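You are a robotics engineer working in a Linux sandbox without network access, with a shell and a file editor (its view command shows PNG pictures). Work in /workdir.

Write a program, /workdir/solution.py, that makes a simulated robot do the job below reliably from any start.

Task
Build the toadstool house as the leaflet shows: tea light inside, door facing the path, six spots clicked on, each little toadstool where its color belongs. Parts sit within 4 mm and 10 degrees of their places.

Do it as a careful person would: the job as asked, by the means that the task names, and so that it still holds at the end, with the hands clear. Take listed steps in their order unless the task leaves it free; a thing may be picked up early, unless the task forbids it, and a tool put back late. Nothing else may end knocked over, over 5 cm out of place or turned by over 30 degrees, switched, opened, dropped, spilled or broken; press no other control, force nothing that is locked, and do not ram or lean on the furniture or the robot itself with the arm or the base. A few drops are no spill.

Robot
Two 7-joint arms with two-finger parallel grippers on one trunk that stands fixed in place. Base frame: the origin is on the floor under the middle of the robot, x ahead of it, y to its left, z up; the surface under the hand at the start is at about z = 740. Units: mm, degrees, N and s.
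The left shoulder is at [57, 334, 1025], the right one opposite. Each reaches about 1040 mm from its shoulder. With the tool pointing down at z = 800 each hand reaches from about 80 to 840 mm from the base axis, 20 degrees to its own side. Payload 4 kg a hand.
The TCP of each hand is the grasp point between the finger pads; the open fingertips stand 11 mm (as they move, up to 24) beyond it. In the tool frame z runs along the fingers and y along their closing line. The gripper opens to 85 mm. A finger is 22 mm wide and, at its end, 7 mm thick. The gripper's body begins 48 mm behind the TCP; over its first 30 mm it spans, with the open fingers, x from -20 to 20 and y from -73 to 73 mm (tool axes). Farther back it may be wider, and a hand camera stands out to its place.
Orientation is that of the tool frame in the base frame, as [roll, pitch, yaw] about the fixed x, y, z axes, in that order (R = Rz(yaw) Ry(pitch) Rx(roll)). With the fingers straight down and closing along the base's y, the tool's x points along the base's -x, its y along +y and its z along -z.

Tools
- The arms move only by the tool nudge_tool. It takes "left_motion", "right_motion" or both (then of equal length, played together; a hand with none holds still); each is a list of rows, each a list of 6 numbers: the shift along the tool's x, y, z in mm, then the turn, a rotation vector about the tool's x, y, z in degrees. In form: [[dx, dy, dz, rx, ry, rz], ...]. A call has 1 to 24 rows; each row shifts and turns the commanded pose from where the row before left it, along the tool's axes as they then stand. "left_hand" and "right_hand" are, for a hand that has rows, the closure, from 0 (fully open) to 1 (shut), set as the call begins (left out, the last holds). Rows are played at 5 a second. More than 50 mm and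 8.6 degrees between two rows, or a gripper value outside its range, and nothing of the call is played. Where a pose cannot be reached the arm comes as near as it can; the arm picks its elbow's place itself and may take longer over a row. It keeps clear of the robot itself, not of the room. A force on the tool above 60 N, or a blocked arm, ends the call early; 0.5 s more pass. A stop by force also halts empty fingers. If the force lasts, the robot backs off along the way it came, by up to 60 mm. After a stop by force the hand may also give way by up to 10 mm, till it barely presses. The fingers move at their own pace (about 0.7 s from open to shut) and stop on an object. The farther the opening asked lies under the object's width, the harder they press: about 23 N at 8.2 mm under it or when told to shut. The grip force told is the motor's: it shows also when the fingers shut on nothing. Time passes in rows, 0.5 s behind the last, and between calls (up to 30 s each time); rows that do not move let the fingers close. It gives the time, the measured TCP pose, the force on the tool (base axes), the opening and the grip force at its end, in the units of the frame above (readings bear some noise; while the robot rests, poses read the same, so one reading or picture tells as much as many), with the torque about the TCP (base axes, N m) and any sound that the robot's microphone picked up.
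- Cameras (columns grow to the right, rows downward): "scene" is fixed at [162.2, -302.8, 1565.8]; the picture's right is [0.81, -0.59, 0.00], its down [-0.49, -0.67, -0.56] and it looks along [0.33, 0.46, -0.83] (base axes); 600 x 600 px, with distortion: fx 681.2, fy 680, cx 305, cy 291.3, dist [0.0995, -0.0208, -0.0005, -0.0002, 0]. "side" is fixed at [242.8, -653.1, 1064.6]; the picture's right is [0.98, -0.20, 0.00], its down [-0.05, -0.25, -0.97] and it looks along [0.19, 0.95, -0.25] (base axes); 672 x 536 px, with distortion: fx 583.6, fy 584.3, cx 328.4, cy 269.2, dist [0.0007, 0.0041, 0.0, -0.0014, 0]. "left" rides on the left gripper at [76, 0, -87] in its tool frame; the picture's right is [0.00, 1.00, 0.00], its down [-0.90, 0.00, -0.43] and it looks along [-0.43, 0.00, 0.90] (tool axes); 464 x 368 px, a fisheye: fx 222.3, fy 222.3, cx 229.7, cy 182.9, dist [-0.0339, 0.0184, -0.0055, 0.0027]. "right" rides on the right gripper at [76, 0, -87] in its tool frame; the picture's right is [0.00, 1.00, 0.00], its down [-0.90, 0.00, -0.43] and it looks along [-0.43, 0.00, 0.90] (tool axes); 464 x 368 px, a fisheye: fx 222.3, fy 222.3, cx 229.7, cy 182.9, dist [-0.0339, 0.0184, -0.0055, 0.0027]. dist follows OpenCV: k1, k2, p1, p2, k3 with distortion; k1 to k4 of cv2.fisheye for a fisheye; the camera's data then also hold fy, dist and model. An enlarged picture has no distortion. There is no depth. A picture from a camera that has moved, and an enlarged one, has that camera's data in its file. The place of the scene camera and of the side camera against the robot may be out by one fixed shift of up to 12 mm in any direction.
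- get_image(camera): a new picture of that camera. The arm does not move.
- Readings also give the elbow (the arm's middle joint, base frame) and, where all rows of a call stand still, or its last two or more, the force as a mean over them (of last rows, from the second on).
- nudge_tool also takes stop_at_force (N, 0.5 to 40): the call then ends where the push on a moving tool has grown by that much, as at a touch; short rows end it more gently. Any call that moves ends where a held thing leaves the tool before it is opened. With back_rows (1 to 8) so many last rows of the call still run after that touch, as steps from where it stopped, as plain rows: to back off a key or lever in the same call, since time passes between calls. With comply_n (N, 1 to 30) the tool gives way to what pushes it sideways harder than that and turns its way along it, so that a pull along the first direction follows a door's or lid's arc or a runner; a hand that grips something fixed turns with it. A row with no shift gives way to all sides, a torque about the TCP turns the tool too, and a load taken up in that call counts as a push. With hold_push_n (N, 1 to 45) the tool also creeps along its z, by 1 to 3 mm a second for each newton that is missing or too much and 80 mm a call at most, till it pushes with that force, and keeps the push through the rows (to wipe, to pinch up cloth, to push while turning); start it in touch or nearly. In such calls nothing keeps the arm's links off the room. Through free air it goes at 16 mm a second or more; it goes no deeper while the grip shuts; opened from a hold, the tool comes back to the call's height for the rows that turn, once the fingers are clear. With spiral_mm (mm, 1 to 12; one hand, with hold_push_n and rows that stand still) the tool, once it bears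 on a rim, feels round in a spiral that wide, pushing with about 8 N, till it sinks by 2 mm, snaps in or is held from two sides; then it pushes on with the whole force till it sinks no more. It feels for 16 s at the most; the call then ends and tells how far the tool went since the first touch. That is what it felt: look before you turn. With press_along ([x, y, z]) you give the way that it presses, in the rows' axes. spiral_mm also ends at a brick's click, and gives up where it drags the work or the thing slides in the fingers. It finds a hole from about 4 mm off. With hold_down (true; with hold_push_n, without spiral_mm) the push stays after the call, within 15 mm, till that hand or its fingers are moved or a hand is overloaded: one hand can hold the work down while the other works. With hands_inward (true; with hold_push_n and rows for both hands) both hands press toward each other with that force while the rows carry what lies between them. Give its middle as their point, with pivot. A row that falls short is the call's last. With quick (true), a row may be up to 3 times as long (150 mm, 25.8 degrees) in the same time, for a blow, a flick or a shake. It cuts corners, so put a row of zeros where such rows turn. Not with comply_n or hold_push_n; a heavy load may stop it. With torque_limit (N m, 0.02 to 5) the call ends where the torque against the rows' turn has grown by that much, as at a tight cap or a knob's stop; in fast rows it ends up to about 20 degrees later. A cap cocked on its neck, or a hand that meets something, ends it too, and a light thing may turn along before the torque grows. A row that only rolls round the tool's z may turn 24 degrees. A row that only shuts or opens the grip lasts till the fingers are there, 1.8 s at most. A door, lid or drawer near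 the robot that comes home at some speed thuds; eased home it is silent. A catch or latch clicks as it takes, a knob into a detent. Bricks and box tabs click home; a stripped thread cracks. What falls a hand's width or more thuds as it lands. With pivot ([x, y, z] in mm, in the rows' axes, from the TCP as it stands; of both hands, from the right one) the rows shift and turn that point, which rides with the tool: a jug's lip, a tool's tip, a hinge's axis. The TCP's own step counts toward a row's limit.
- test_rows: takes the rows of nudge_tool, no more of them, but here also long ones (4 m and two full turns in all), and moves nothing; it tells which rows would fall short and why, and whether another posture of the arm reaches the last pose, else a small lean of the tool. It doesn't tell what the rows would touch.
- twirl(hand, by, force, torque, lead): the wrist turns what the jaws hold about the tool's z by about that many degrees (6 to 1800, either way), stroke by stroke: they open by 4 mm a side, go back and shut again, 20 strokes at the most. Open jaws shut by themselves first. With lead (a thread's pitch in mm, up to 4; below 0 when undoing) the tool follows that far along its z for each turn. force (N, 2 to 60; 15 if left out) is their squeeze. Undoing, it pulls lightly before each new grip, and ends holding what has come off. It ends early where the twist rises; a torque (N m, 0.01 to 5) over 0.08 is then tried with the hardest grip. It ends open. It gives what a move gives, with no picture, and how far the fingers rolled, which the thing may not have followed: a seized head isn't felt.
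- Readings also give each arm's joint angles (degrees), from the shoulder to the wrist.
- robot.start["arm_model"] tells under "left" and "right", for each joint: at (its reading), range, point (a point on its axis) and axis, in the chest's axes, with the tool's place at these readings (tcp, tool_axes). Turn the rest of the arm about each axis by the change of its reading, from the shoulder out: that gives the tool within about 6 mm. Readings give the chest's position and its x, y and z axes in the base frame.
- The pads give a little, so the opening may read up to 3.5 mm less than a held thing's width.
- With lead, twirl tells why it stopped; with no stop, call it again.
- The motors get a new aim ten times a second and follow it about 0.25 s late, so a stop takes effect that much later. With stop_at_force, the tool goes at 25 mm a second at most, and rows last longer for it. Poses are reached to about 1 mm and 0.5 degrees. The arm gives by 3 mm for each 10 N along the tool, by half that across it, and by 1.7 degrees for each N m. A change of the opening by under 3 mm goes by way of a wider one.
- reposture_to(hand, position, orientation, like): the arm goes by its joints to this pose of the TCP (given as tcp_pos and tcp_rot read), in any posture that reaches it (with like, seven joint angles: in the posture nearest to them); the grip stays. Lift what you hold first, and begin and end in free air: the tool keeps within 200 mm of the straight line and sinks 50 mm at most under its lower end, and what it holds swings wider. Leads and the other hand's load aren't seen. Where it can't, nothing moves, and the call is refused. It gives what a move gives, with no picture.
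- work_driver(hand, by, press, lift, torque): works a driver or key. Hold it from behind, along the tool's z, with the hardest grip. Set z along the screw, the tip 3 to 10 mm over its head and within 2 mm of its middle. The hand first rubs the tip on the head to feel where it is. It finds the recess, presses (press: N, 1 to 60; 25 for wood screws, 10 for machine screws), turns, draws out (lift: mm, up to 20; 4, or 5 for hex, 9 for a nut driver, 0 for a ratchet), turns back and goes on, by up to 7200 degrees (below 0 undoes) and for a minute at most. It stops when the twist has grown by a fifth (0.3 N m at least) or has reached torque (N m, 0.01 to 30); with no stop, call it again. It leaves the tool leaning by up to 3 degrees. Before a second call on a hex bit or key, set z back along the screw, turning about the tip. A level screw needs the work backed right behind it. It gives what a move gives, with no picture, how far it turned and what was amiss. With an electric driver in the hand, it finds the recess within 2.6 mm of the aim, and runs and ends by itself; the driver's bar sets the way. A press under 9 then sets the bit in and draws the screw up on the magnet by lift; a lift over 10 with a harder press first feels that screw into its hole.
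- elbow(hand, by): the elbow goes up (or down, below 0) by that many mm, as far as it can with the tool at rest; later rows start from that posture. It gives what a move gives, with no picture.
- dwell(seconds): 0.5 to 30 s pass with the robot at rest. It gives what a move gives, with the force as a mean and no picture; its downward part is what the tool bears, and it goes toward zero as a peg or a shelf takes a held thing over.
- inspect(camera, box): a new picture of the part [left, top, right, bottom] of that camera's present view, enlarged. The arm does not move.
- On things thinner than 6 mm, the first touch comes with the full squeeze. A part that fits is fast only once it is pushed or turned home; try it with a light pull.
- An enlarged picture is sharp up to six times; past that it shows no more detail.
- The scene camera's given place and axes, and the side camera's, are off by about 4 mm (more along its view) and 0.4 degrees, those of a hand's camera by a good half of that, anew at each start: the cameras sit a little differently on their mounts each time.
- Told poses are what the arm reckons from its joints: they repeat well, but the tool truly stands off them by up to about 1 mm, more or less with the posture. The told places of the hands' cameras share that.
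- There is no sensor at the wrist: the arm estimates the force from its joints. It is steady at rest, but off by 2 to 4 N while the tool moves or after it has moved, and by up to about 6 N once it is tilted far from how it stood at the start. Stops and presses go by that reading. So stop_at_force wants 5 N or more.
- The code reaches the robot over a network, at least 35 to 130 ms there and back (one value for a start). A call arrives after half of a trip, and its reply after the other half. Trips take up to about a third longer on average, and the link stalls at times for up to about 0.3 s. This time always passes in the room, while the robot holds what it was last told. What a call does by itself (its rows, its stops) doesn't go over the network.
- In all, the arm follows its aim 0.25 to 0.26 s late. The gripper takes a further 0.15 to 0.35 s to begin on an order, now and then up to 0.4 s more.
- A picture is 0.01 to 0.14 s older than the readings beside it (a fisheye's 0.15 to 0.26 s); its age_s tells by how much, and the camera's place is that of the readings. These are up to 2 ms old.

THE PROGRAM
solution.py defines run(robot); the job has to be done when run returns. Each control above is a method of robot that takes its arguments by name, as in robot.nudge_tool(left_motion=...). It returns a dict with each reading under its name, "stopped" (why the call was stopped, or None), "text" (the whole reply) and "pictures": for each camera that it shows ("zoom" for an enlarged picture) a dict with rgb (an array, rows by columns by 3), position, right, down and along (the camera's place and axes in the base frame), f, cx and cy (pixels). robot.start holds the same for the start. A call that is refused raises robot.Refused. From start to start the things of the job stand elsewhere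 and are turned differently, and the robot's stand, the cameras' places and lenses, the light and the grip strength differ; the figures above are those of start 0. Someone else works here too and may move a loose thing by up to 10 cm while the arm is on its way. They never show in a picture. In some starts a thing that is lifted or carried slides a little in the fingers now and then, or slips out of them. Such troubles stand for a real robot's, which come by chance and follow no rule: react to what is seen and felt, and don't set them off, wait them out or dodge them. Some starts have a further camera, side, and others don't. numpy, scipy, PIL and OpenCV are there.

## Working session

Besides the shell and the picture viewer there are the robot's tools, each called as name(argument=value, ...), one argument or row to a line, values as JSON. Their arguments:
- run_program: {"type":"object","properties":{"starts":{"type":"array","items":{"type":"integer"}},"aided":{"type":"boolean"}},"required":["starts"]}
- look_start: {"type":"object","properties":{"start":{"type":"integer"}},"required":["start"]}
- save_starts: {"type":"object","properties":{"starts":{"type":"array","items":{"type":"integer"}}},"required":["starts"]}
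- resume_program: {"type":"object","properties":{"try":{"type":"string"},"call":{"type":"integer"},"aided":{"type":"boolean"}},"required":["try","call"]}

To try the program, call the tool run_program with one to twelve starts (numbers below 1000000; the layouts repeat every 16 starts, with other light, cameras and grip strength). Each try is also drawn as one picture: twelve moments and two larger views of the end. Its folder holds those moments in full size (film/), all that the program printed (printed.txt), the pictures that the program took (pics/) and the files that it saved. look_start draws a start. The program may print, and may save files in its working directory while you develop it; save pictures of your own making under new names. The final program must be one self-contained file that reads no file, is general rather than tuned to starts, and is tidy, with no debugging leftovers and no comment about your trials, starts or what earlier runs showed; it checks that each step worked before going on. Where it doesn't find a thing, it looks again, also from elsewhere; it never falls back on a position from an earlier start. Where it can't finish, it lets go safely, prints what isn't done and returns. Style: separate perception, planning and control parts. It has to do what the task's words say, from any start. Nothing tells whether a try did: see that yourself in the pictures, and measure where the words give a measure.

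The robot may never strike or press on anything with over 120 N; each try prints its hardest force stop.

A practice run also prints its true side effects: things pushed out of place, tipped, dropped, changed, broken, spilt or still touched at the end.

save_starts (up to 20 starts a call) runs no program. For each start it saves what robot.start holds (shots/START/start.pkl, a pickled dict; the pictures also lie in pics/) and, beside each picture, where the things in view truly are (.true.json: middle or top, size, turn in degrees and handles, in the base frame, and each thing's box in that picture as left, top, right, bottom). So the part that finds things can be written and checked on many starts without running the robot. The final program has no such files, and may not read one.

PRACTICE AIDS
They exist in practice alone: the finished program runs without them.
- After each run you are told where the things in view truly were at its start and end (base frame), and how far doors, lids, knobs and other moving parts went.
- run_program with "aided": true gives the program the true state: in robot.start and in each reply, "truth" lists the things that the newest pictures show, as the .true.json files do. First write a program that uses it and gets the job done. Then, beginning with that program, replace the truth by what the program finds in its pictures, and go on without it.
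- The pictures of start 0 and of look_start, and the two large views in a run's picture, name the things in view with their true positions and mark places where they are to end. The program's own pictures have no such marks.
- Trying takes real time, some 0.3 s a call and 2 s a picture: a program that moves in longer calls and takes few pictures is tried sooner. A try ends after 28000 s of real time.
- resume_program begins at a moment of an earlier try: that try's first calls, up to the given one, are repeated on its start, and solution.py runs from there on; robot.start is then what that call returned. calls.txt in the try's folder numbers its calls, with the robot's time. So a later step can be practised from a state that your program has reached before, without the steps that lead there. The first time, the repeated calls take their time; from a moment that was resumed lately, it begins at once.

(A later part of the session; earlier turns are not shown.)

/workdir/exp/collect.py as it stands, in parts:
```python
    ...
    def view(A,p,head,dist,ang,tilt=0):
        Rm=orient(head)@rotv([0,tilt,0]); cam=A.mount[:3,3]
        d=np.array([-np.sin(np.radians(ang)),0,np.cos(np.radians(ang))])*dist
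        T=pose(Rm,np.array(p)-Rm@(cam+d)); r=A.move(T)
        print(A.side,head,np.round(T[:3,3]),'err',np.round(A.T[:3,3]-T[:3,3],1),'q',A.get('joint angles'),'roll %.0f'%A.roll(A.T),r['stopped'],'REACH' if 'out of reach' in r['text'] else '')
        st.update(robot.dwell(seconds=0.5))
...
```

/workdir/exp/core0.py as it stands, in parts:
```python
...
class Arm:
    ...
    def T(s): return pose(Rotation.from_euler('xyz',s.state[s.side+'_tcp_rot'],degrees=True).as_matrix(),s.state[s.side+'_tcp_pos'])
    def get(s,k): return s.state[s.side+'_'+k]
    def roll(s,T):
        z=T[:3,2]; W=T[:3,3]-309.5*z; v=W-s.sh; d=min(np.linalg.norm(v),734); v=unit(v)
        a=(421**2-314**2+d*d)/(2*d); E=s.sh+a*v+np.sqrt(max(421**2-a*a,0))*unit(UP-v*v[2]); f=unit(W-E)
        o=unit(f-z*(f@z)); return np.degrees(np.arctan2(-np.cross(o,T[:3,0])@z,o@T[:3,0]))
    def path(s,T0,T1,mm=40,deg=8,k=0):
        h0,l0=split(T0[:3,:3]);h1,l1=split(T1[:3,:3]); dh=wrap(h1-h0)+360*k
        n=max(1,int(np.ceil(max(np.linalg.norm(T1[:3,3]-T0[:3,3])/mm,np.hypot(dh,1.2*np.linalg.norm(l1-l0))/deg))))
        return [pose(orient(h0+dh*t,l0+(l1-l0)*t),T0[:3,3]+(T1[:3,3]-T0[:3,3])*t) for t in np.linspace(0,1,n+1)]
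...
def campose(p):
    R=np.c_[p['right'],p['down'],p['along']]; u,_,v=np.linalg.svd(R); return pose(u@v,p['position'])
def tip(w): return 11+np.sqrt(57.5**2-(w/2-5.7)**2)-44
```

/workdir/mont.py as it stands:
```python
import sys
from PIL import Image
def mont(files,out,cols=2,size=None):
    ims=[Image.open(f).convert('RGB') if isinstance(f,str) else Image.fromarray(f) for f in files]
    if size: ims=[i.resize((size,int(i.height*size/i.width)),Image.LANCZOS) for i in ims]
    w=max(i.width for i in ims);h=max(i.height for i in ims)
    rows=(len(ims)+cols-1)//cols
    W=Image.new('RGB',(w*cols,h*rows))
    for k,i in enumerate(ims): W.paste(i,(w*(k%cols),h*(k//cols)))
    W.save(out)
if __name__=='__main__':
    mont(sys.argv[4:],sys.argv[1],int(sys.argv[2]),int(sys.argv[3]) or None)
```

View /tmp/a.png

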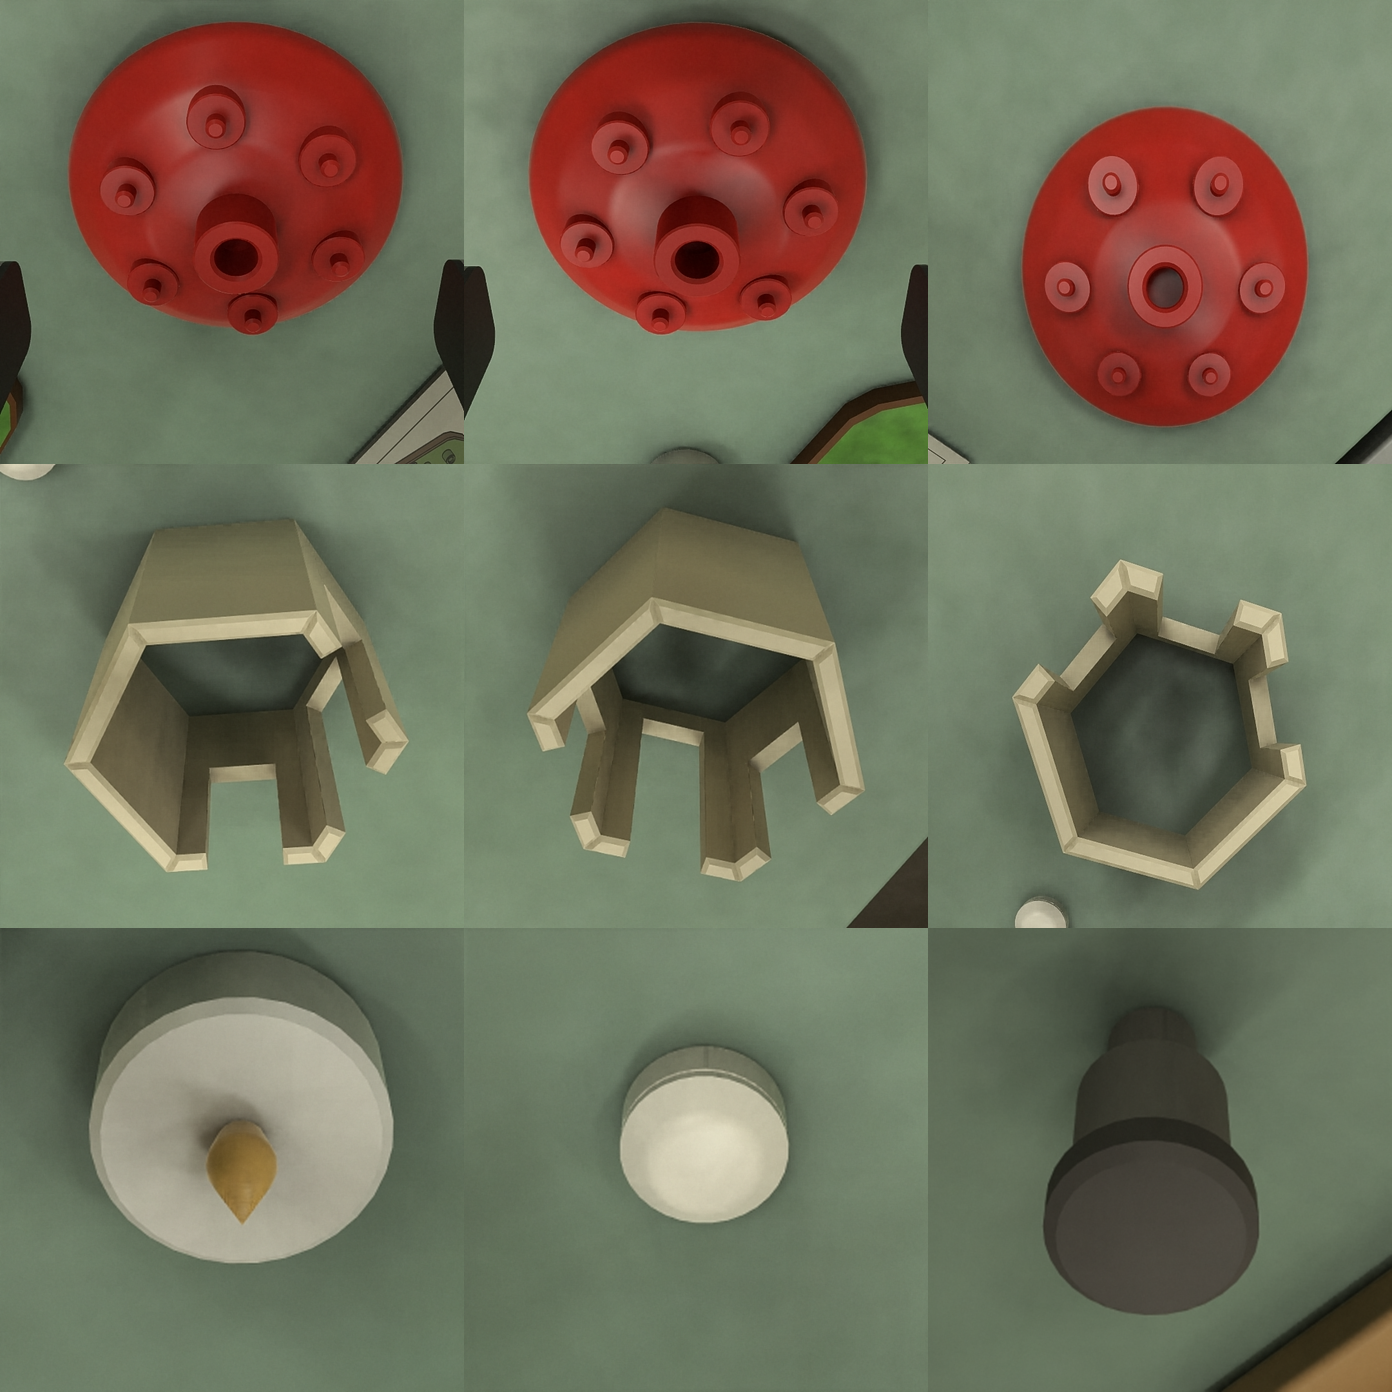

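View /tmp/b.png

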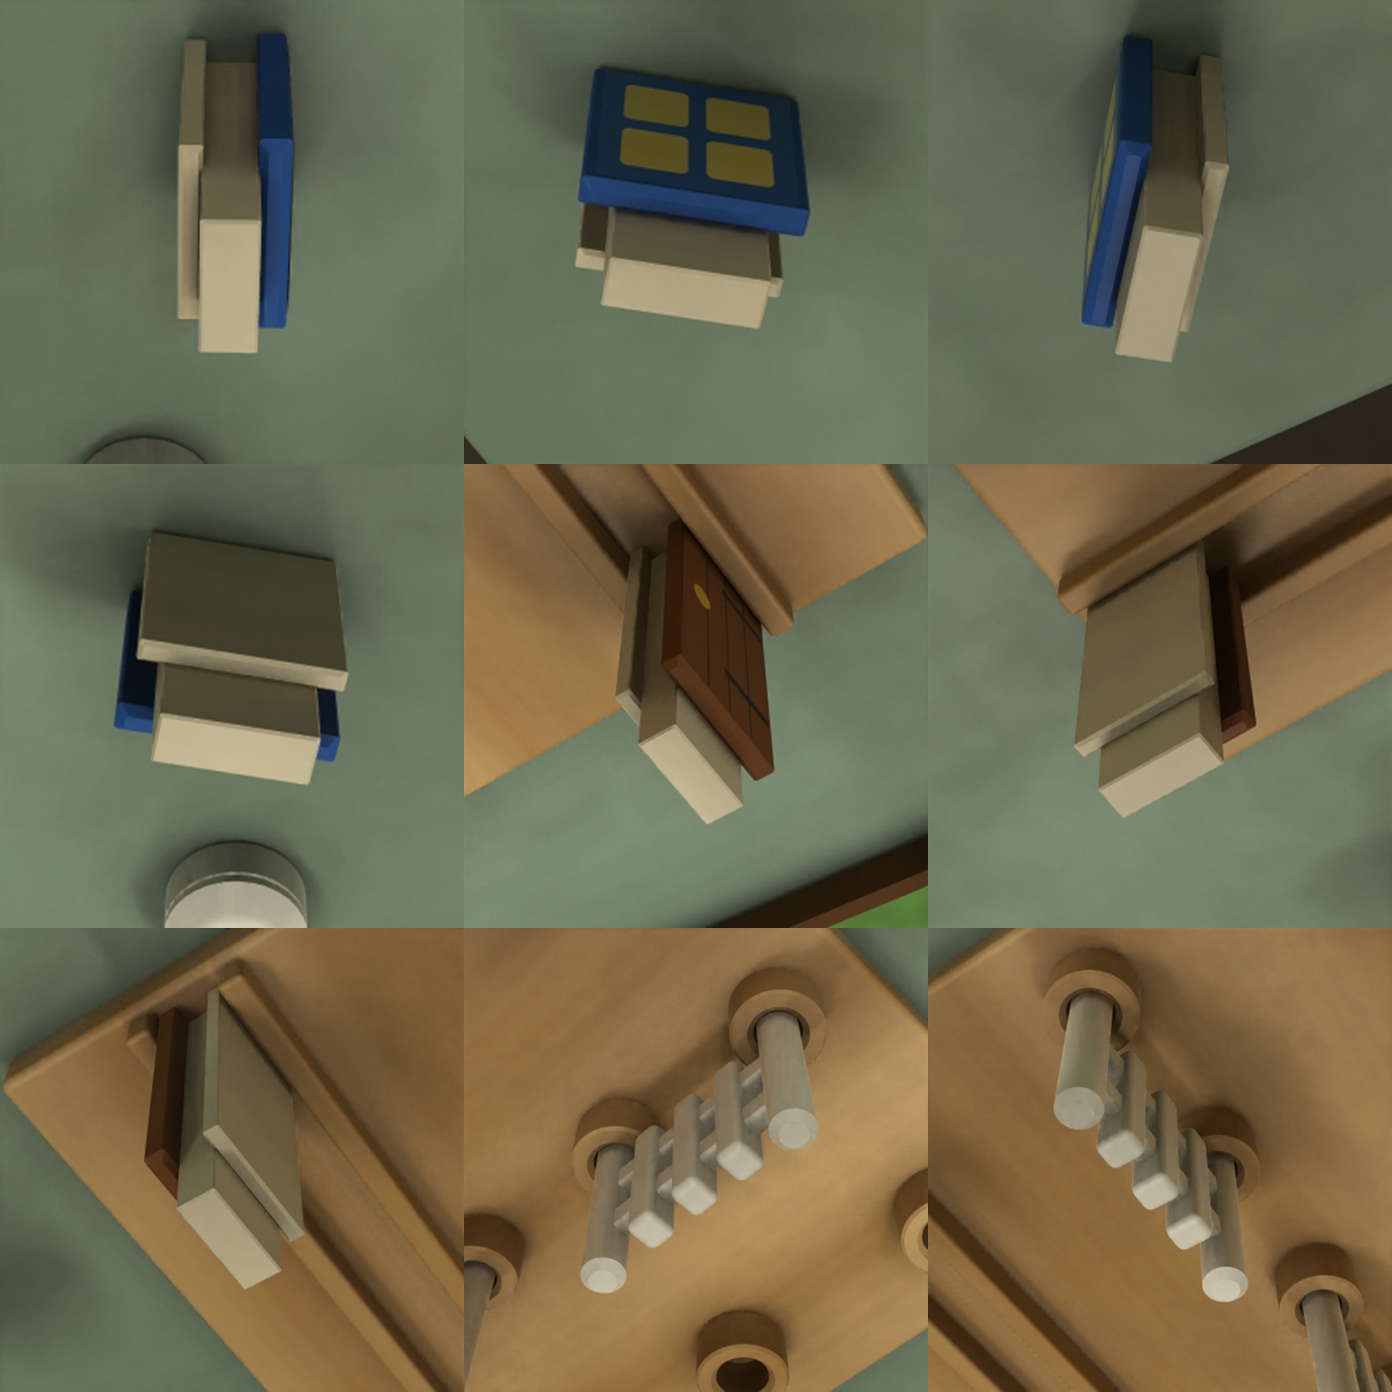

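View /tmp/c.png

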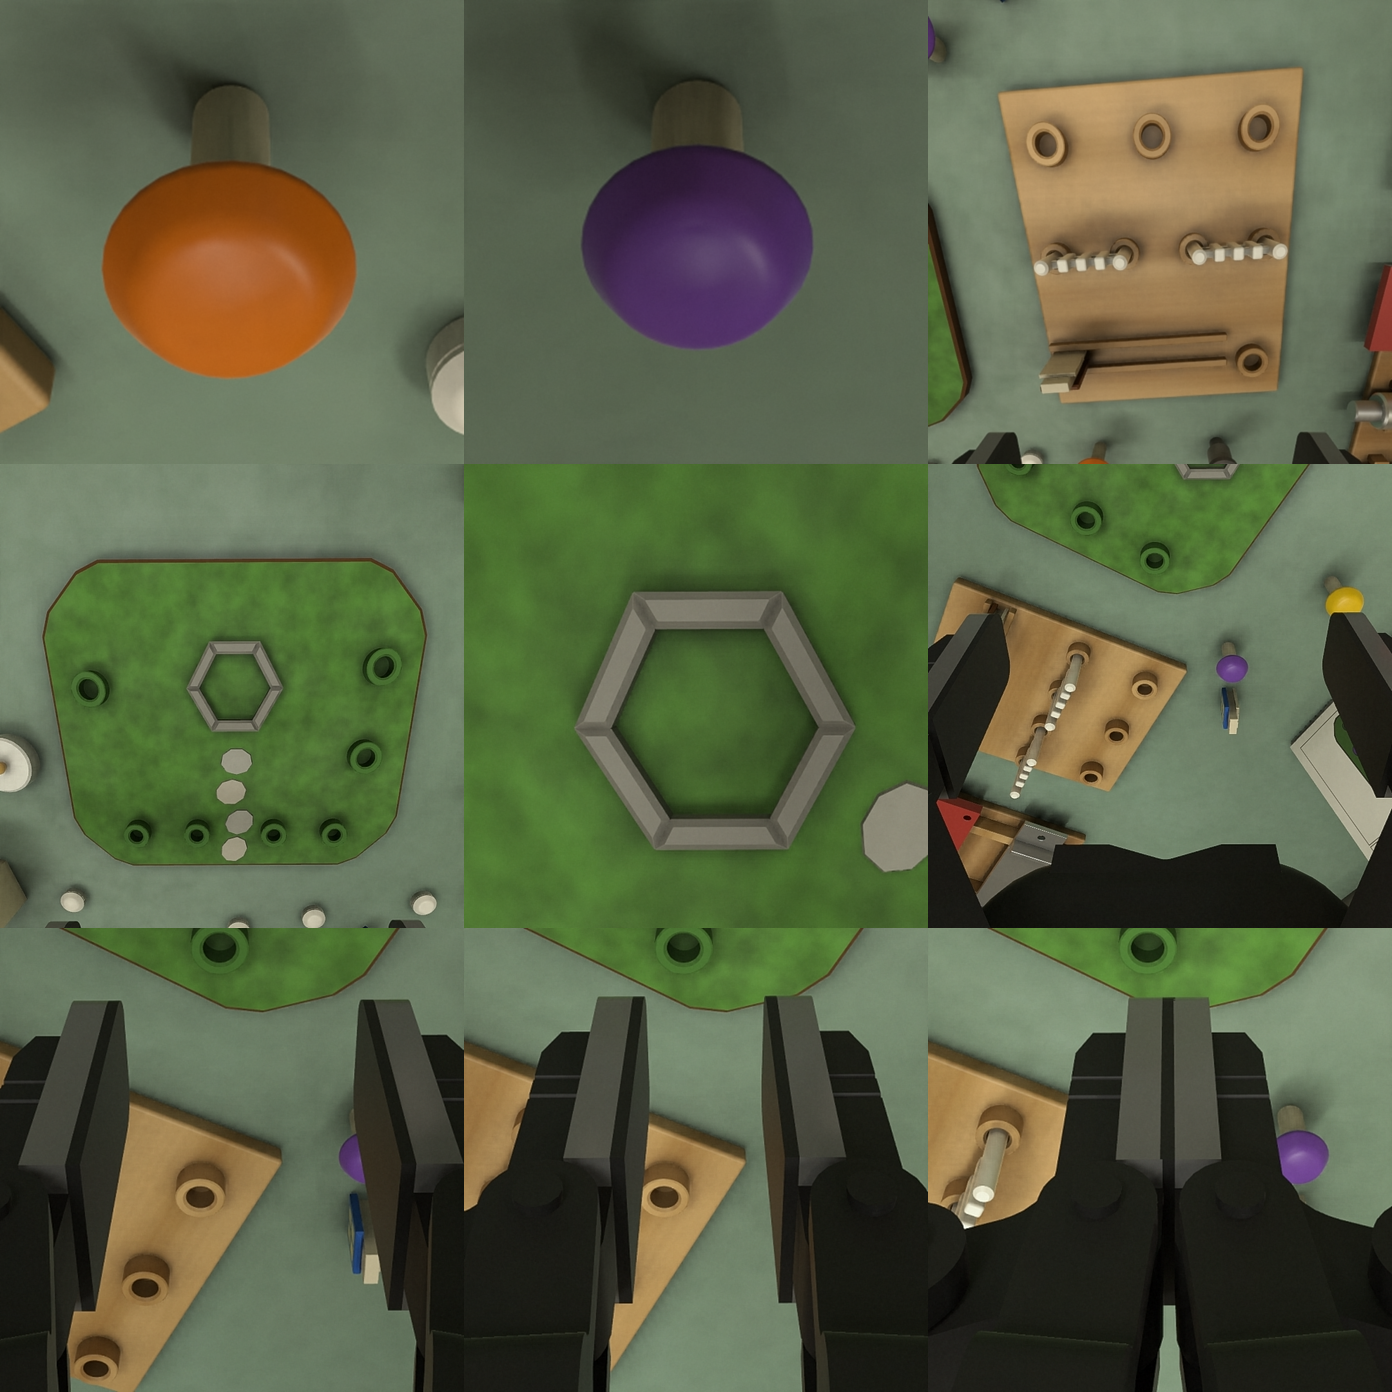

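```bash
cd /workdir; cat > src/a_geometry.py <<'EOF'
"""Builds the toadstool house of the leaflet with a two-armed robot.

The file is laid out in parts: geometry, the kit and the hand as solid models,
perception (pictures -> poses), planning (poses -> grasps), control (grasps ->
motions) and the job itself.  Units are mm, degrees and N.
"""
import itertools
from dataclasses import dataclass, field

import cv2
import numpy as np
from scipy import ndimage
from scipy.spatial.transform import Rotation

# =============================================================================
# Geometry
# =============================================================================

X, Y, Z = np.eye(3)


def unit(v):
    v = np.asarray(v, float)
    return v / np.maximum(np.linalg.norm(v, axis=-1, keepdims=True), 1e-12)


def wrap(degrees, period=360.0):
    return (degrees + period / 2) % period - period / 2


def angle_between(a, b):
    return np.degrees(np.arccos(np.clip(np.sum(unit(a) * unit(b), axis=-1), -1, 1)))


def turn(vector):
    """Rotation matrix of a rotation vector given in degrees."""
    return cv2.Rodrigues(np.radians(np.asarray(vector, float)))[0]


def turn_vector(matrix):
    return Rotation.from_matrix(matrix[:3, :3]).as_rotvec(degrees=True)


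def turn_onto(a, b):
    """The least rotation that takes direction a onto direction b."""
    axis = np.cross(a, b)
    if np.linalg.norm(axis) < 1e-9:
        axis = np.cross(a, X if abs(unit(a)[0]) < 0.9 else Y)
    return turn(unit(axis) * angle_between(a, b))


def pose(rotation=None, at=(0, 0, 0)):
    result = np.eye(4)
    if rotation is not None:
        result[:3, :3] = rotation
    result[:3, 3] = at
    return result


def flat_pose(x, y, z=0.0, yaw=0.0):
    return pose(turn(Z * yaw), (x, y, z))


def inverse(frame):
    return pose(frame[:3, :3].T, -frame[:3, :3].T @ frame[:3, 3])


def apply(frame, points):
    return np.asarray(points, float) @ frame[:3, :3].T + frame[:3, 3]


def shifted(frame, shift):
    return pose(frame[:3, :3], frame[:3, 3] + shift)


def turned_about(frame, vector, point):
    rotation = turn(vector)
    return pose(rotation, point - rotation @ point) @ frame


def yaw_of(frame):
    return np.degrees(np.arctan2(frame[1, 0], frame[0, 0]))


def lean_of(frame):
    return angle_between(frame[:3, 2], Z)


@dataclass
class Solid:
    """A body of one colour, given by a stack of rings (ring, corner, xyz)."""
    colour: str
    rings: np.ndarray

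    def moved(self, frame):
        return Solid(self.colour, apply(frame, self.rings))


def lathe(colour, profile, at=(0, 0), sides=28, phase=0.0):
    """A turned body; the profile (radius, height) runs outward, up and inward."""
    angles = np.radians(phase) + np.arange(sides) * 2 * np.pi / sides
    return Solid(colour, np.array([np.c_[at[0] + r * np.cos(angles), at[1] + r * np.sin(angles),
                                         np.full(sides, z)] for r, z in profile]))


def prism(colour, outline, low, high, bevel=0.0):
    """An upright body over a convex, anticlockwise outline, its top edge bevelled."""
    outline = np.asarray(outline, float)
    inward = unit(np.roll(outline, -1, 0) - outline) @ np.array([[0, 1], [-1, 0]])
    before = np.roll(inward, 1, 0)
    inset = outline + bevel * (inward + before) / (1 + np.sum(inward * before, 1, keepdims=True))
    middle = np.tile(outline.mean(0), (len(outline), 1))
    levels = [(middle, low), (outline, low), (outline, high - bevel)]
    levels += [(inset, high)] * (bevel > 0) + [(middle, high)]
    return Solid(colour, np.array([np.c_[ring, np.full(len(ring), z)] for ring, z in levels]))


def block(colour, xs, ys, zs, bevel=0.0):
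    corners = [(xs[0], ys[0]), (xs[1], ys[0]), (xs[1], ys[1]), (xs[0], ys[1])]
    return prism(colour, corners, zs[0], zs[1], bevel)


class Shape:
    """Solids joined into a mesh, with its edges and the faces on either side of them."""

    def __init__(self, solids):
        self.solids = list(solids)
        triangles, ends, normals = [], [], []
        for solid in self.solids:
            a, b = solid.rings[:-1], np.roll(solid.rings[:-1], -1, 1)
            d, c = solid.rings[1:], np.roll(solid.rings[1:], -1, 1)
            normal = unit(np.cross(c - a, d - b))
            triangles += [np.stack(t, 2).reshape(-1, 3, 3) for t in ((a, b, c), (a, c, d))]
            padded = np.concatenate([-normal[:1], normal, -normal[-1:]])
            ends += [np.stack([solid.rings, np.roll(solid.rings, -1, 1)], 2), np.stack([a, d], 2)]
            normals += [np.stack([padded[:-1], padded[1:]], 2),
                        np.stack([np.roll(normal, 1, 1), normal], 2)]
        triangles = np.concatenate(triangles)
        areas = np.cross(triangles[:, 1] - triangles[:, 0], triangles[:, 2] - triangles[:, 0])
        real = np.linalg.norm(areas, axis=1) > 1e-6
        self.triangles, self.area_vectors = triangles[real], areas[real] / 2
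        ends = np.concatenate([e.reshape(-1, 2, 3) for e in ends])
        normals = np.concatenate([n.reshape(-1, 2, 3) for n in normals])
        real = np.linalg.norm(ends[:, 0] - ends[:, 1], axis=1) > 1e-6
        self.edges, self.edge_normals = ends[real], normals[real]
        self.sharp = angle_between(self.edge_normals[:, 0], self.edge_normals[:, 1]) > 37
        self.corners = np.concatenate([s.rings.reshape(-1, 3) for s in self.solids])
        self.middle = (self.corners.min(0) + self.corners.max(0)) / 2
        self.radius = np.linalg.norm(self.corners - self.middle, axis=1).max()
        self._skin = None

    @property
    def skin(self):
        """Points that cover the surface, about 2 mm apart."""
        if self._skin is None:
            random = np.random.default_rng(0)
            areas = np.linalg.norm(self.area_vectors, axis=1)
            chosen = random.choice(len(areas), int(2 * areas.sum()), p=areas / areas.sum())
            weights = random.dirichlet(np.ones(3), len(chosen))
            points = np.vstack([self.corners, np.einsum("nk,nkj->nj", weights, self.triangles[chosen])])
            self._skin = points[np.unique(np.round(points / 2), axis=0, return_index=True)[1]]
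        return self._skin
EOF
cat > exp/fitcore.py <<'EOF'
class View:
    """One undistorted picture and the pose of the camera that took it."""
    def __init__(self, picture, camera):
        self.rgb = picture["rgb"]; self.camera = camera
        self.f = picture["f"]; self.centre = np.array([picture["cx"], picture["cy"]])
        self.tone = cv2.GaussianBlur(np.log(self.rgb.astype(np.float32) + 25), (0, 0), 0.8)
    @property
    def eye(self): return self.camera[:3, 3]
    def project(self, points):
        local = (points - self.eye) @ self.camera[:3, :3]
        return self.centre + self.f * local[..., :2] / np.maximum(local[..., 2:], 1.0)
    def inside(self, pixels, margin=0):
        return np.all((pixels >= margin) & (pixels <= np.array(self.rgb.shape[1::-1]) - 1 - margin), axis=-1)

def hidden(view, points, bodies):
    rays = points - view.eye
    result = np.zeros(len(points), bool)
    pixels = view.project(points)
    for shape, frame in bodies:
        local = inverse(frame); eye = apply(local, view.eye)
        facing = np.sum(shape.area_vectors * (eye - shape.triangles[:, 0]), 1) > 0
        corners = shape.triangles[facing] - eye
        direction = (rays @ local[:3, :3].T).astype(np.float32)
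        sides = np.cross(corners, np.roll(corners, -1, 1)).astype(np.float32)
        within = (direction @ sides[:, 0].T < 0) & (direction @ sides[:, 1].T < 0) & (direction @ sides[:, 2].T < 0)
        ray, face = np.nonzero(within)
        normal = shape.area_vectors[facing][face]
        share = np.sum(normal * corners[face, 0], 1) / np.sum(normal * direction[ray], 1)
        result[ray[(1 - share) * np.linalg.norm(rays[ray], axis=1) > 0.6]] = True
    return result

def edge_samples(view, shape, frame, others=(), spacing=5, most=400):
    eye = apply(inverse(frame), view.eye)
    facing = np.einsum("nkj,nj->nk", shape.edge_normals, eye - shape.edges[:, 0]) > 0
    chosen = np.flatnonzero((facing[:, 0] != facing[:, 1]) | (shape.sharp & facing[:, 0]))
    ends = view.project(apply(frame, shape.edges[chosen]))
    lengths = np.linalg.norm(ends[:, 1] - ends[:, 0], axis=1)
    run = np.cumsum(lengths)
    step = max(spacing, run[-1] / (2*most))
    marks = np.arange(step / 2, run[-1], step)
    which = np.searchsorted(run, marks)
    share = 1 - (run[which] - marks) / lengths[which]
    edges = shape.edges[chosen[which]]
    points = edges[:, 0] + share[:, None] * (edges[:, 1] - edges[:, 0])
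    along = unit(ends[which, 1] - ends[which, 0]); normals = np.c_[-along[:, 1], along[:, 0]]
    world = apply(frame, points)
    keep = view.inside(view.project(world), 4)
    keep[keep] = ~hidden(view, world[keep], [(shape, frame), *others])
    return points[keep], normals[keep], chosen[which][keep], share[keep]

def edge_profiles(view, pixels, normals, reach):
    steps = np.arange(-reach - 1, reach + 2)
    grid = (pixels[:, None] + steps[None, :, None] * normals[:, None]).astype(np.float32)
    along = np.c_[-normals[:, 1], normals[:, 0]].astype(np.float32)[:, None]
    tone = sum(cv2.remap(view.tone, grid + k * along, None, cv2.INTER_LINEAR, borderMode=cv2.BORDER_REPLICATE) for k in (-1.5, 0, 1.5)) / 3
    return np.linalg.norm(tone[:, 2:] - tone[:, :-2], axis=2)

def nearest_peaks(prof, width):
    reach = prof.shape[1] // 2
    a, b, c = prof[:, :-2], prof[:, 1:-1], prof[:, 2:]
    off = np.arange(-reach + 1, reach) + 0.5 * (a - c) / np.minimum(a - 2 * b + c, -1e-6)
    merit = np.where((b >= a) & (b > c) & (b > 0.03), b / (b + 0.1) * np.exp(-0.5 * (np.clip(off,-99,99) / width) ** 2), 0)
    k = merit.argmax(1); i = np.arange(len(prof))
    return off[i, k], np.where(merit[i, k] > 0.01, b[i, k] / (b[i, k] + 0.1), 0)
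EOF
cat > exp/meas.py <<'EOF'
import sys,pickle; sys.path.insert(0,'/workdir')
exec(open('/workdir/src/a_geometry.py').read()); exec(open('/workdir/exp/fitcore.py').read())
from mont import mont
np.set_printoptions(precision=2,suppress=True,linewidth=170)
D=pickle.load(open('/workdir/runs/004_start0/collect.pkl','rb'))
def campose(p):
    u,_,v=np.linalg.svd(np.c_[p['right'],p['down'],p['along']]); return pose(u@v,p['position'])
def corr(c): return pose(turn(c[3:]),c[:3])
def rectify(view,z,x0,y0,n,res):
    gx,gy=np.meshgrid(x0+np.arange(n)*res,y0+(n-1-np.arange(n))*res)
    px=view.project(np.stack([gx,gy,np.full_like(gx,z)],-1)).astype(np.float32)
    return cv2.remap(view.rgb,px,None,cv2.INTER_CUBIC)
def overlay(view,shape,frame,sc=2,others=()):
    im=cv2.resize(view.rgb,None,fx=sc,fy=sc,interpolation=cv2.INTER_CUBIC)
    P=edge_samples(view,shape,frame,others,3,1500)[0]
    for p in view.project(apply(frame,P)): cv2.circle(im,tuple(np.round(((p+.5)*sc-.5)*8).astype(int)),6,(0,255,255),-1,cv2.LINE_AA,3)
    return im
def fit(items,P,free,model,sched=(12,8,5,3,2,1.5,1.2,1,1),sig={},verbose=True):
    """model(P,d)->(shape,frame,camera). P dict of floats"""
    P0=dict(P)
    for w in sched:
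        J=[];r=[];W=[]
        cache={}
        for d in items:
            sh,fr,cam=model(P,d); v=d.setdefault('view',View(d['pic'],cam)); v.camera=cam
            pts,nr,ei,t=edge_samples(v,sh,fr); px=v.project(apply(fr,pts))
            off,wt=nearest_peaks(edge_profiles(v,px,nr,int(3*w)+2),w)
            Jd=[]
            for k in free:
                Q=dict(P);Q[k]+=1e-3; s2,f2,c2=model(Q,d); e=s2.edges[ei]; v.camera=c2
                Jd.append(np.sum((v.project(apply(f2,e[:,0]+t[:,None]*(e[:,1]-e[:,0])))-px)*nr,1)/1e-3)
            v.camera=cam
            J.append(np.array(Jd).T); r.append(np.where(wt>0,off,0)); W.append(wt/(1+(off/w)**2)**2)
        J=np.vstack(J);r=np.concatenate(r);W=np.concatenate(W)
        pr=np.array([1/sig.get(k,3.0)**2 for k in free])*10
        A=J.T@(J*W[:,None])+np.diag(pr); b=J.T@(W*r)+pr*np.array([P0[k]-P[k] for k in free])
        dx=np.linalg.solve(A,b)
        for k,x in zip(free,dx): P[k]+=x
    if verbose: print('rms %.2f inl %.2f'%(np.sqrt(np.sum(W*r*r)/W.sum()),np.mean((abs(r)<1)&(W>0))),' '.join('%s=%.2f'%(k,P[k]) for k in free if k[0]!='_'))
    return P
EOF
cat > /tmp/r.py <<'EOF'
exec(open('/workdir/exp/meas.py').read())
def grid(im,x0,y0,res,step):
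    n=im.shape[0]
    for k in range(0,int(n*res),step):
        p=int(k/res); cv2.line(im,(p,0),(p,8),(255,255,0)); cv2.putText(im,str(x0+k),(p,20),0,.35,(255,255,0)); q=n-1-p; cv2.line(im,(0,q),(8,q),(255,255,0)); cv2.putText(im,str(y0+k),(8,q),0,.35,(255,255,0))
    return im
a=grid(rectify(View(D[4]['pic'],campose(D[4]['pic'])),755,350,20,650,.4),350,20,.4,20)
b=grid(rectify(View(D[61]['pic'],campose(D[61]['pic'])),752,380,-250,650,.4),380,-250,.4,20)
mont([a,b],'/tmp/a.png',2)
EOF
python3 /tmp/r.py
```

```text
(no output)
```

View /tmp/a.png

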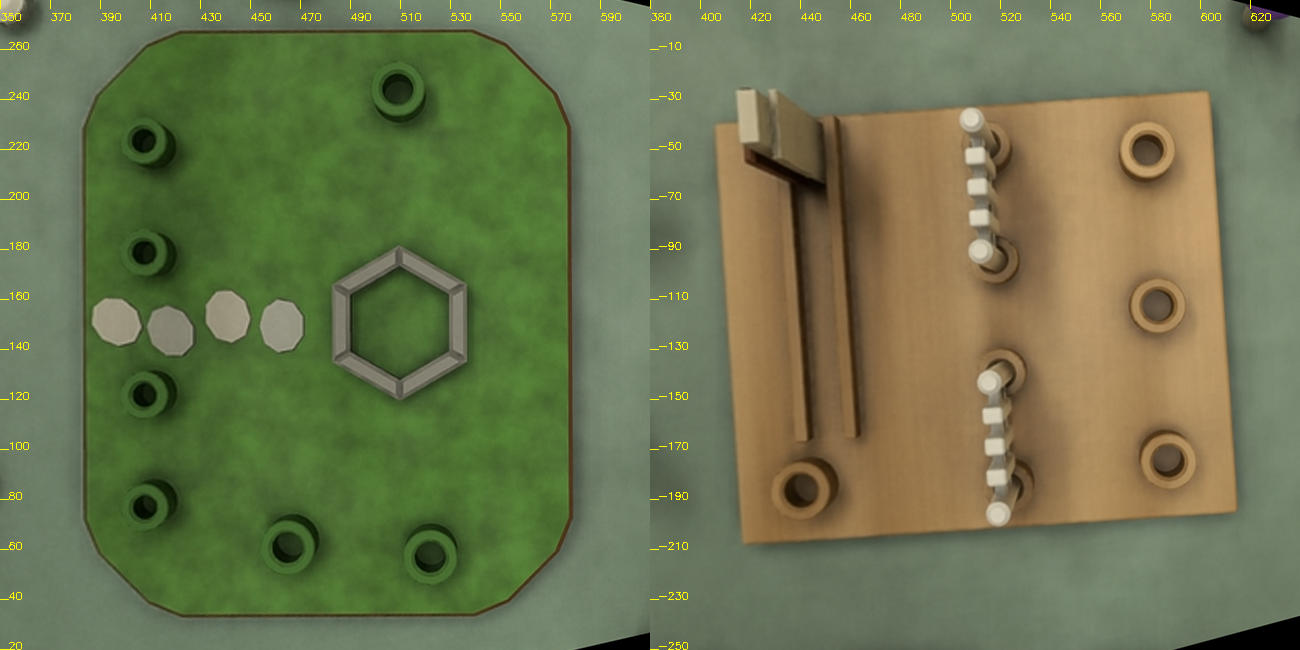

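```bash
cd /workdir; cat > /tmp/m1.py <<'EOF'
exec(open('/workdir/exp/meas.py').read())
from functools import lru_cache
def sock(c,at,ro,ri,z0,z1,ch,cho): return lathe(c,[(ro,z0),(ro,z1-cho),(ro-cho,z1),(ri+ch,z1),(ri,z1-ch),(ri,z0),(0,z0)],at,24)
@lru_cache(200)
def base(key):
    P=dict(key); q=[(120+P['dw'],P['c1']),(P['c2x'],P['c2y']),(P['c3x'],P['c3y']),(P['c4'],100+P['dw'])]
    o=np.array(q); o=np.vstack([o,o[::-1]*[-1,1]]); o=np.vstack([o,-o])
    h=P['h']; S=[prism('soil',o,0,h,P['bv'])]
    for n in 'oyp': S.append(sock('g',(P[n+'x'],P[n+'y']),P['ro'],P['ri'],h,P['top'],P['ch'],P['cho']))
    for x in (-P['f2'],-P['f1'],P['f1'],P['f2']): S.append(sock('g',(x,P['fy']),P['fro'],P['fri'],h,P['ftop'],P['ch'],P['cho']))
    k=1/np.cos(np.pi/6)
    S.append(lathe('s',[(P['ho']*k,h),(P['ho']*k,P['ht']-P['hc']),((P['ho']-P['hc'])*k,P['ht']),((P['hi']+P['hc'])*k,P['ht']),(P['hi']*k,P['ht']-P['hc']),(P['hi']*k,h)],(0,P['hy']),6))
    return Shape(S)
G=dict(dw=0,c1=60,c2x=114,c2y=74,c3x=94,c3y=94,c4=80,h=11,bv=1.5,ox=-92,oy=30,yx=92,yy=42,px=88,py=-14,ro=10.3,ri=5.8,top=23,ch=1.2,cho=.8,f1=28,f2=72,fy=-70,fro=9,fri=4.5,ftop=23,ho=27.2,hi=20.3,ht=18,hc=1.5,hy=30)
P=dict(G,x=480,y=150,z=740,yaw=-90)
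cal=[s+str(i) for s in 'lr' for i in range(6)]
for k in cal: P[k]=0
items=[d for d in D if d['name'] in('base','hex')]
for i,d in enumerate(items):
    d['i']=i//2
    for a in 'xyz': P['_%s%d'%(a,i//2)]=0
def model(P,d):
    s=d['side'][0]
    return base(tuple((k,P[k]) for k in G)),flat_pose(P['x'],P['y'],P['z'],P['yaw']),shifted(campose(d['pic'])@corr([P[s+str(i)] for i in range(6)]),[P['_%s%d'%(a,d['i'])] for a in 'xyz'])
sig={k:(2 if int(k[1])<3 else .25) for k in cal}; sig.update({k:.3 for k in P if k[0]=='_'})
pv=[k for k in P if k[0]=='_']
fit(items[::2],P,['x','y','yaw']+cal,model,(8,5,3,2),sig)
fit(items,P,['x','y','yaw','z','ho','hi','ht','h','top','ftop']+cal+pv,model,(6,3,2),sig)
fit(items,P,['x','y','yaw','z']+list(G)+cal+pv,model,(3,2,1.5,1,1),sig)
print(np.array([P[k] for k in pv]).reshape(-1,3))
pickle.dump(P,open('/tmp/baseP.pkl','wb'))
ims=[]
for d in (items[2],items[3]):
    s,f,c=model(P,d); ims.append(overlay(View(d['pic'],c),s,f,1.5))
mont(ims,'/tmp/a.png',2)
EOF
time python3 /tmp/m1.py
```

```text
rms 0.87 inl 0.57 x=479.75 y=150.40 yaw=-90.01 l0=1.13 l1=0.43 l2=-0.50 l3=-0.00 l4=-0.24 l5=0.10 r0=0.90 r1=0.22 r2=2.56 r3=-0.36 r4=-0.13 r5=-0.04
rms 0.80 inl 0.64 x=479.78 y=150.25 yaw=-90.05 z=739.44 ho=26.99 hi=19.90 ht=18.10 h=12.61 top=21.75 ftop=21.98 l0=0.64 l1=-0.10 l2=-1.30 l3=-0.12 l4=-0.19 l5=0.25 r0=0.24 r1=-0.21 r2=2.73 r3=-0.54 r4=-0.02 r5=0.08Traceback (most recent call last):
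  File "/tmp/m1.py", line 29, in <module>
    fit(items,P,['x','y','yaw','z']+list(G)+cal+pv,model,(3,2,1.5,1,1),sig)
    ~~~^^^^^^^^^^^^^^^^^^^^^^^^^^^^^^^^^^^^^^^^^^^^^^^^^^^^^^^^^^^^^^^^^^^^
  File "<string>", line 25, in fit
  File "/tmp/m1.py", line 24, in model
    return base(tuple((k,P[k]) for k in G)),flat_pose(P['x'],P['y'],P['z'],P['yaw']),shifted(campose(d['pic'])@corr([P[s+str(i)] for i in range(6)]),[P['_%s%d'%(a,d['i'])] for a in 'xyz'])
           ~~~~^^^^^^^^^^^^^^^^^^^^^^^^^^^^
  File "/tmp/m1.py", line 8, in base
    h=P['h']; S=[prism('soil',o,0,h,P['bv'])]
                 ~~~~~^^^^^^^^^^^^^^^^^^^^^^
  File "<string>", line 114, in prism
TypeError: can't multiply sequence by non-int of type 'numpy.bool'

real	0m2.401s
user	0m4.373s
sys	0m0.247s
```

View /tmp/a.png

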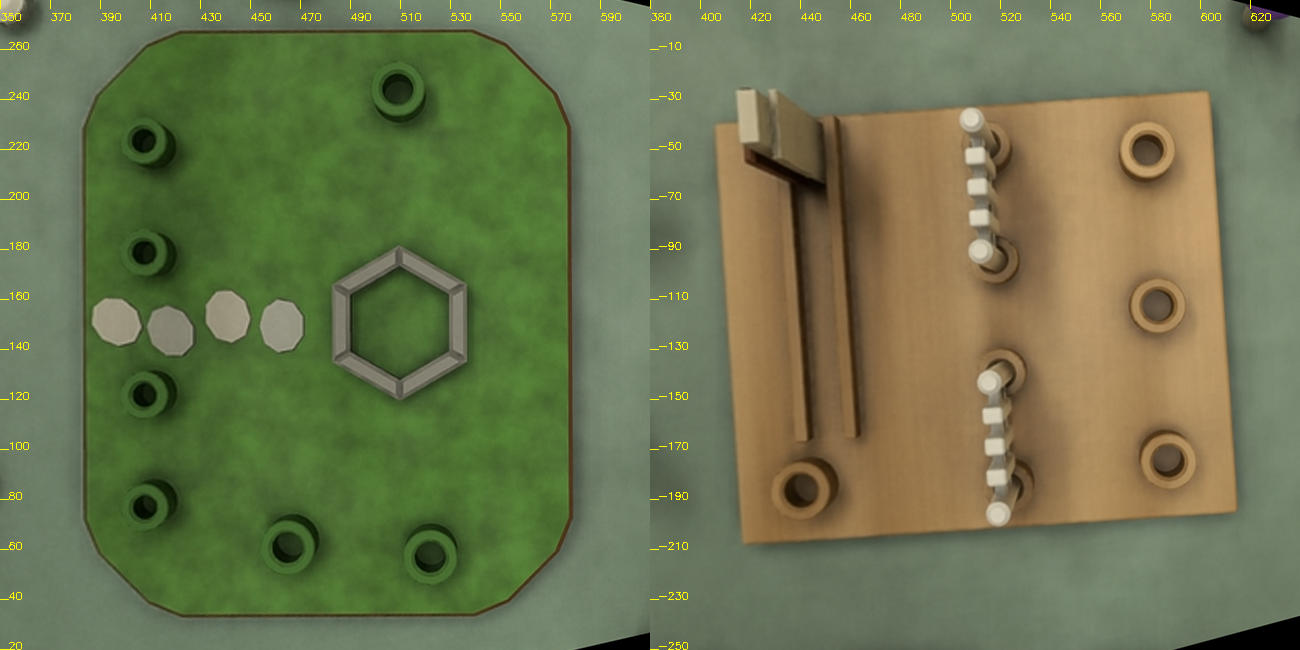

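```bash
cd /workdir; sed -i 's/levels += \[(inset, high)\] \* (bevel > 0) + \[(middle, high)\]/levels += [(inset, high), (middle, high)] if bevel else [(middle, high)]/' src/a_geometry.py
python3 - <<'EOF'
s=open('/tmp/m1.py').read()
s=s.replace("S=[prism('soil',o,0,h,P['bv'])]","S=[prism('soil',o,0,P['hs']),prism('g',prism('g',o,0,5,P['bv']).rings[3,:,:2],P['hs'],h)]").replace("h=11,bv=1.5","h=12,hs=10,bv=2").replace("top=23,ch","top=22.5,ch").replace("ftop=23","ftop=22.5")
s=s.replace("['x','y','yaw','z']+list(G)","['x','y','yaw']+list(G)").replace("['x','y','yaw','z','ho'","['x','y','yaw','ho'")
open('/tmp/m1.py','w').write(s)
EOF
time python3 /tmp/m1.py
```

```text
rms 0.85 inl 0.60 x=479.64 y=150.45 yaw=-89.97 l0=1.16 l1=0.63 l2=-1.02 l3=0.01 l4=-0.25 l5=0.09 r0=0.69 r1=0.15 r2=2.41 r3=-0.39 r4=-0.06 r5=-0.06
rms 0.78 inl 0.65 x=479.76 y=150.26 yaw=-90.02 ho=26.97 hi=19.89 ht=17.68 h=14.04 top=21.10 ftop=21.40 l0=0.67 l1=-0.32 l2=-1.50 l3=-0.18 l4=-0.20 l5=0.23 r0=-0.14 r1=-0.36 r2=2.70 r3=-0.58 r4=0.07 r5=0.08
rms 0.42 inl 0.75 x=479.73 y=150.21 yaw=-90.07 dw=0.21 c1=59.84 c2x=114.27 c2y=73.84 c3x=93.87 c3y=94.25 c4=79.64 h=14.24 hs=9.54 bv=2.14 ox=-92.24 oy=29.94 yx=92.13 yy=42.18 px=88.15 py=-13.92 ro=10.45 ri=6.19 top=20.87 ch=0.05 cho=0.04 f1=28.11 f2=72.30 fy=-70.31 fro=9.02 fri=4.67 ftop=20.62 ho=26.93 hi=19.86 ht=18.04 hc=1.48 hy=30.02 l0=0.53 l1=-0.54 l2=-1.70 l3=-0.25 l4=-0.17 l5=0.26 r0=-0.56 r1=0.07 r2=2.57 r3=-0.55 r4=0.14 r5=0.16
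[[ 0.29 -0.63  0.05]
 [ 0.08 -0.22 -0.08]
 [ 0.34 -0.1  -0.01]
 [-0.16 -0.32  0.19]
 [-0.02 -0.49 -0.11]
 [ 0.06 -0.37 -0.04]
 [-0.42  0.4  -0.04]
 [-0.15  0.43  0.49]
 [-0.19  0.74 -0.22]
 [ 0.16  0.55 -0.23]]
real	0m4.947s
user	0m8.824s
sys	0m0.311s
```

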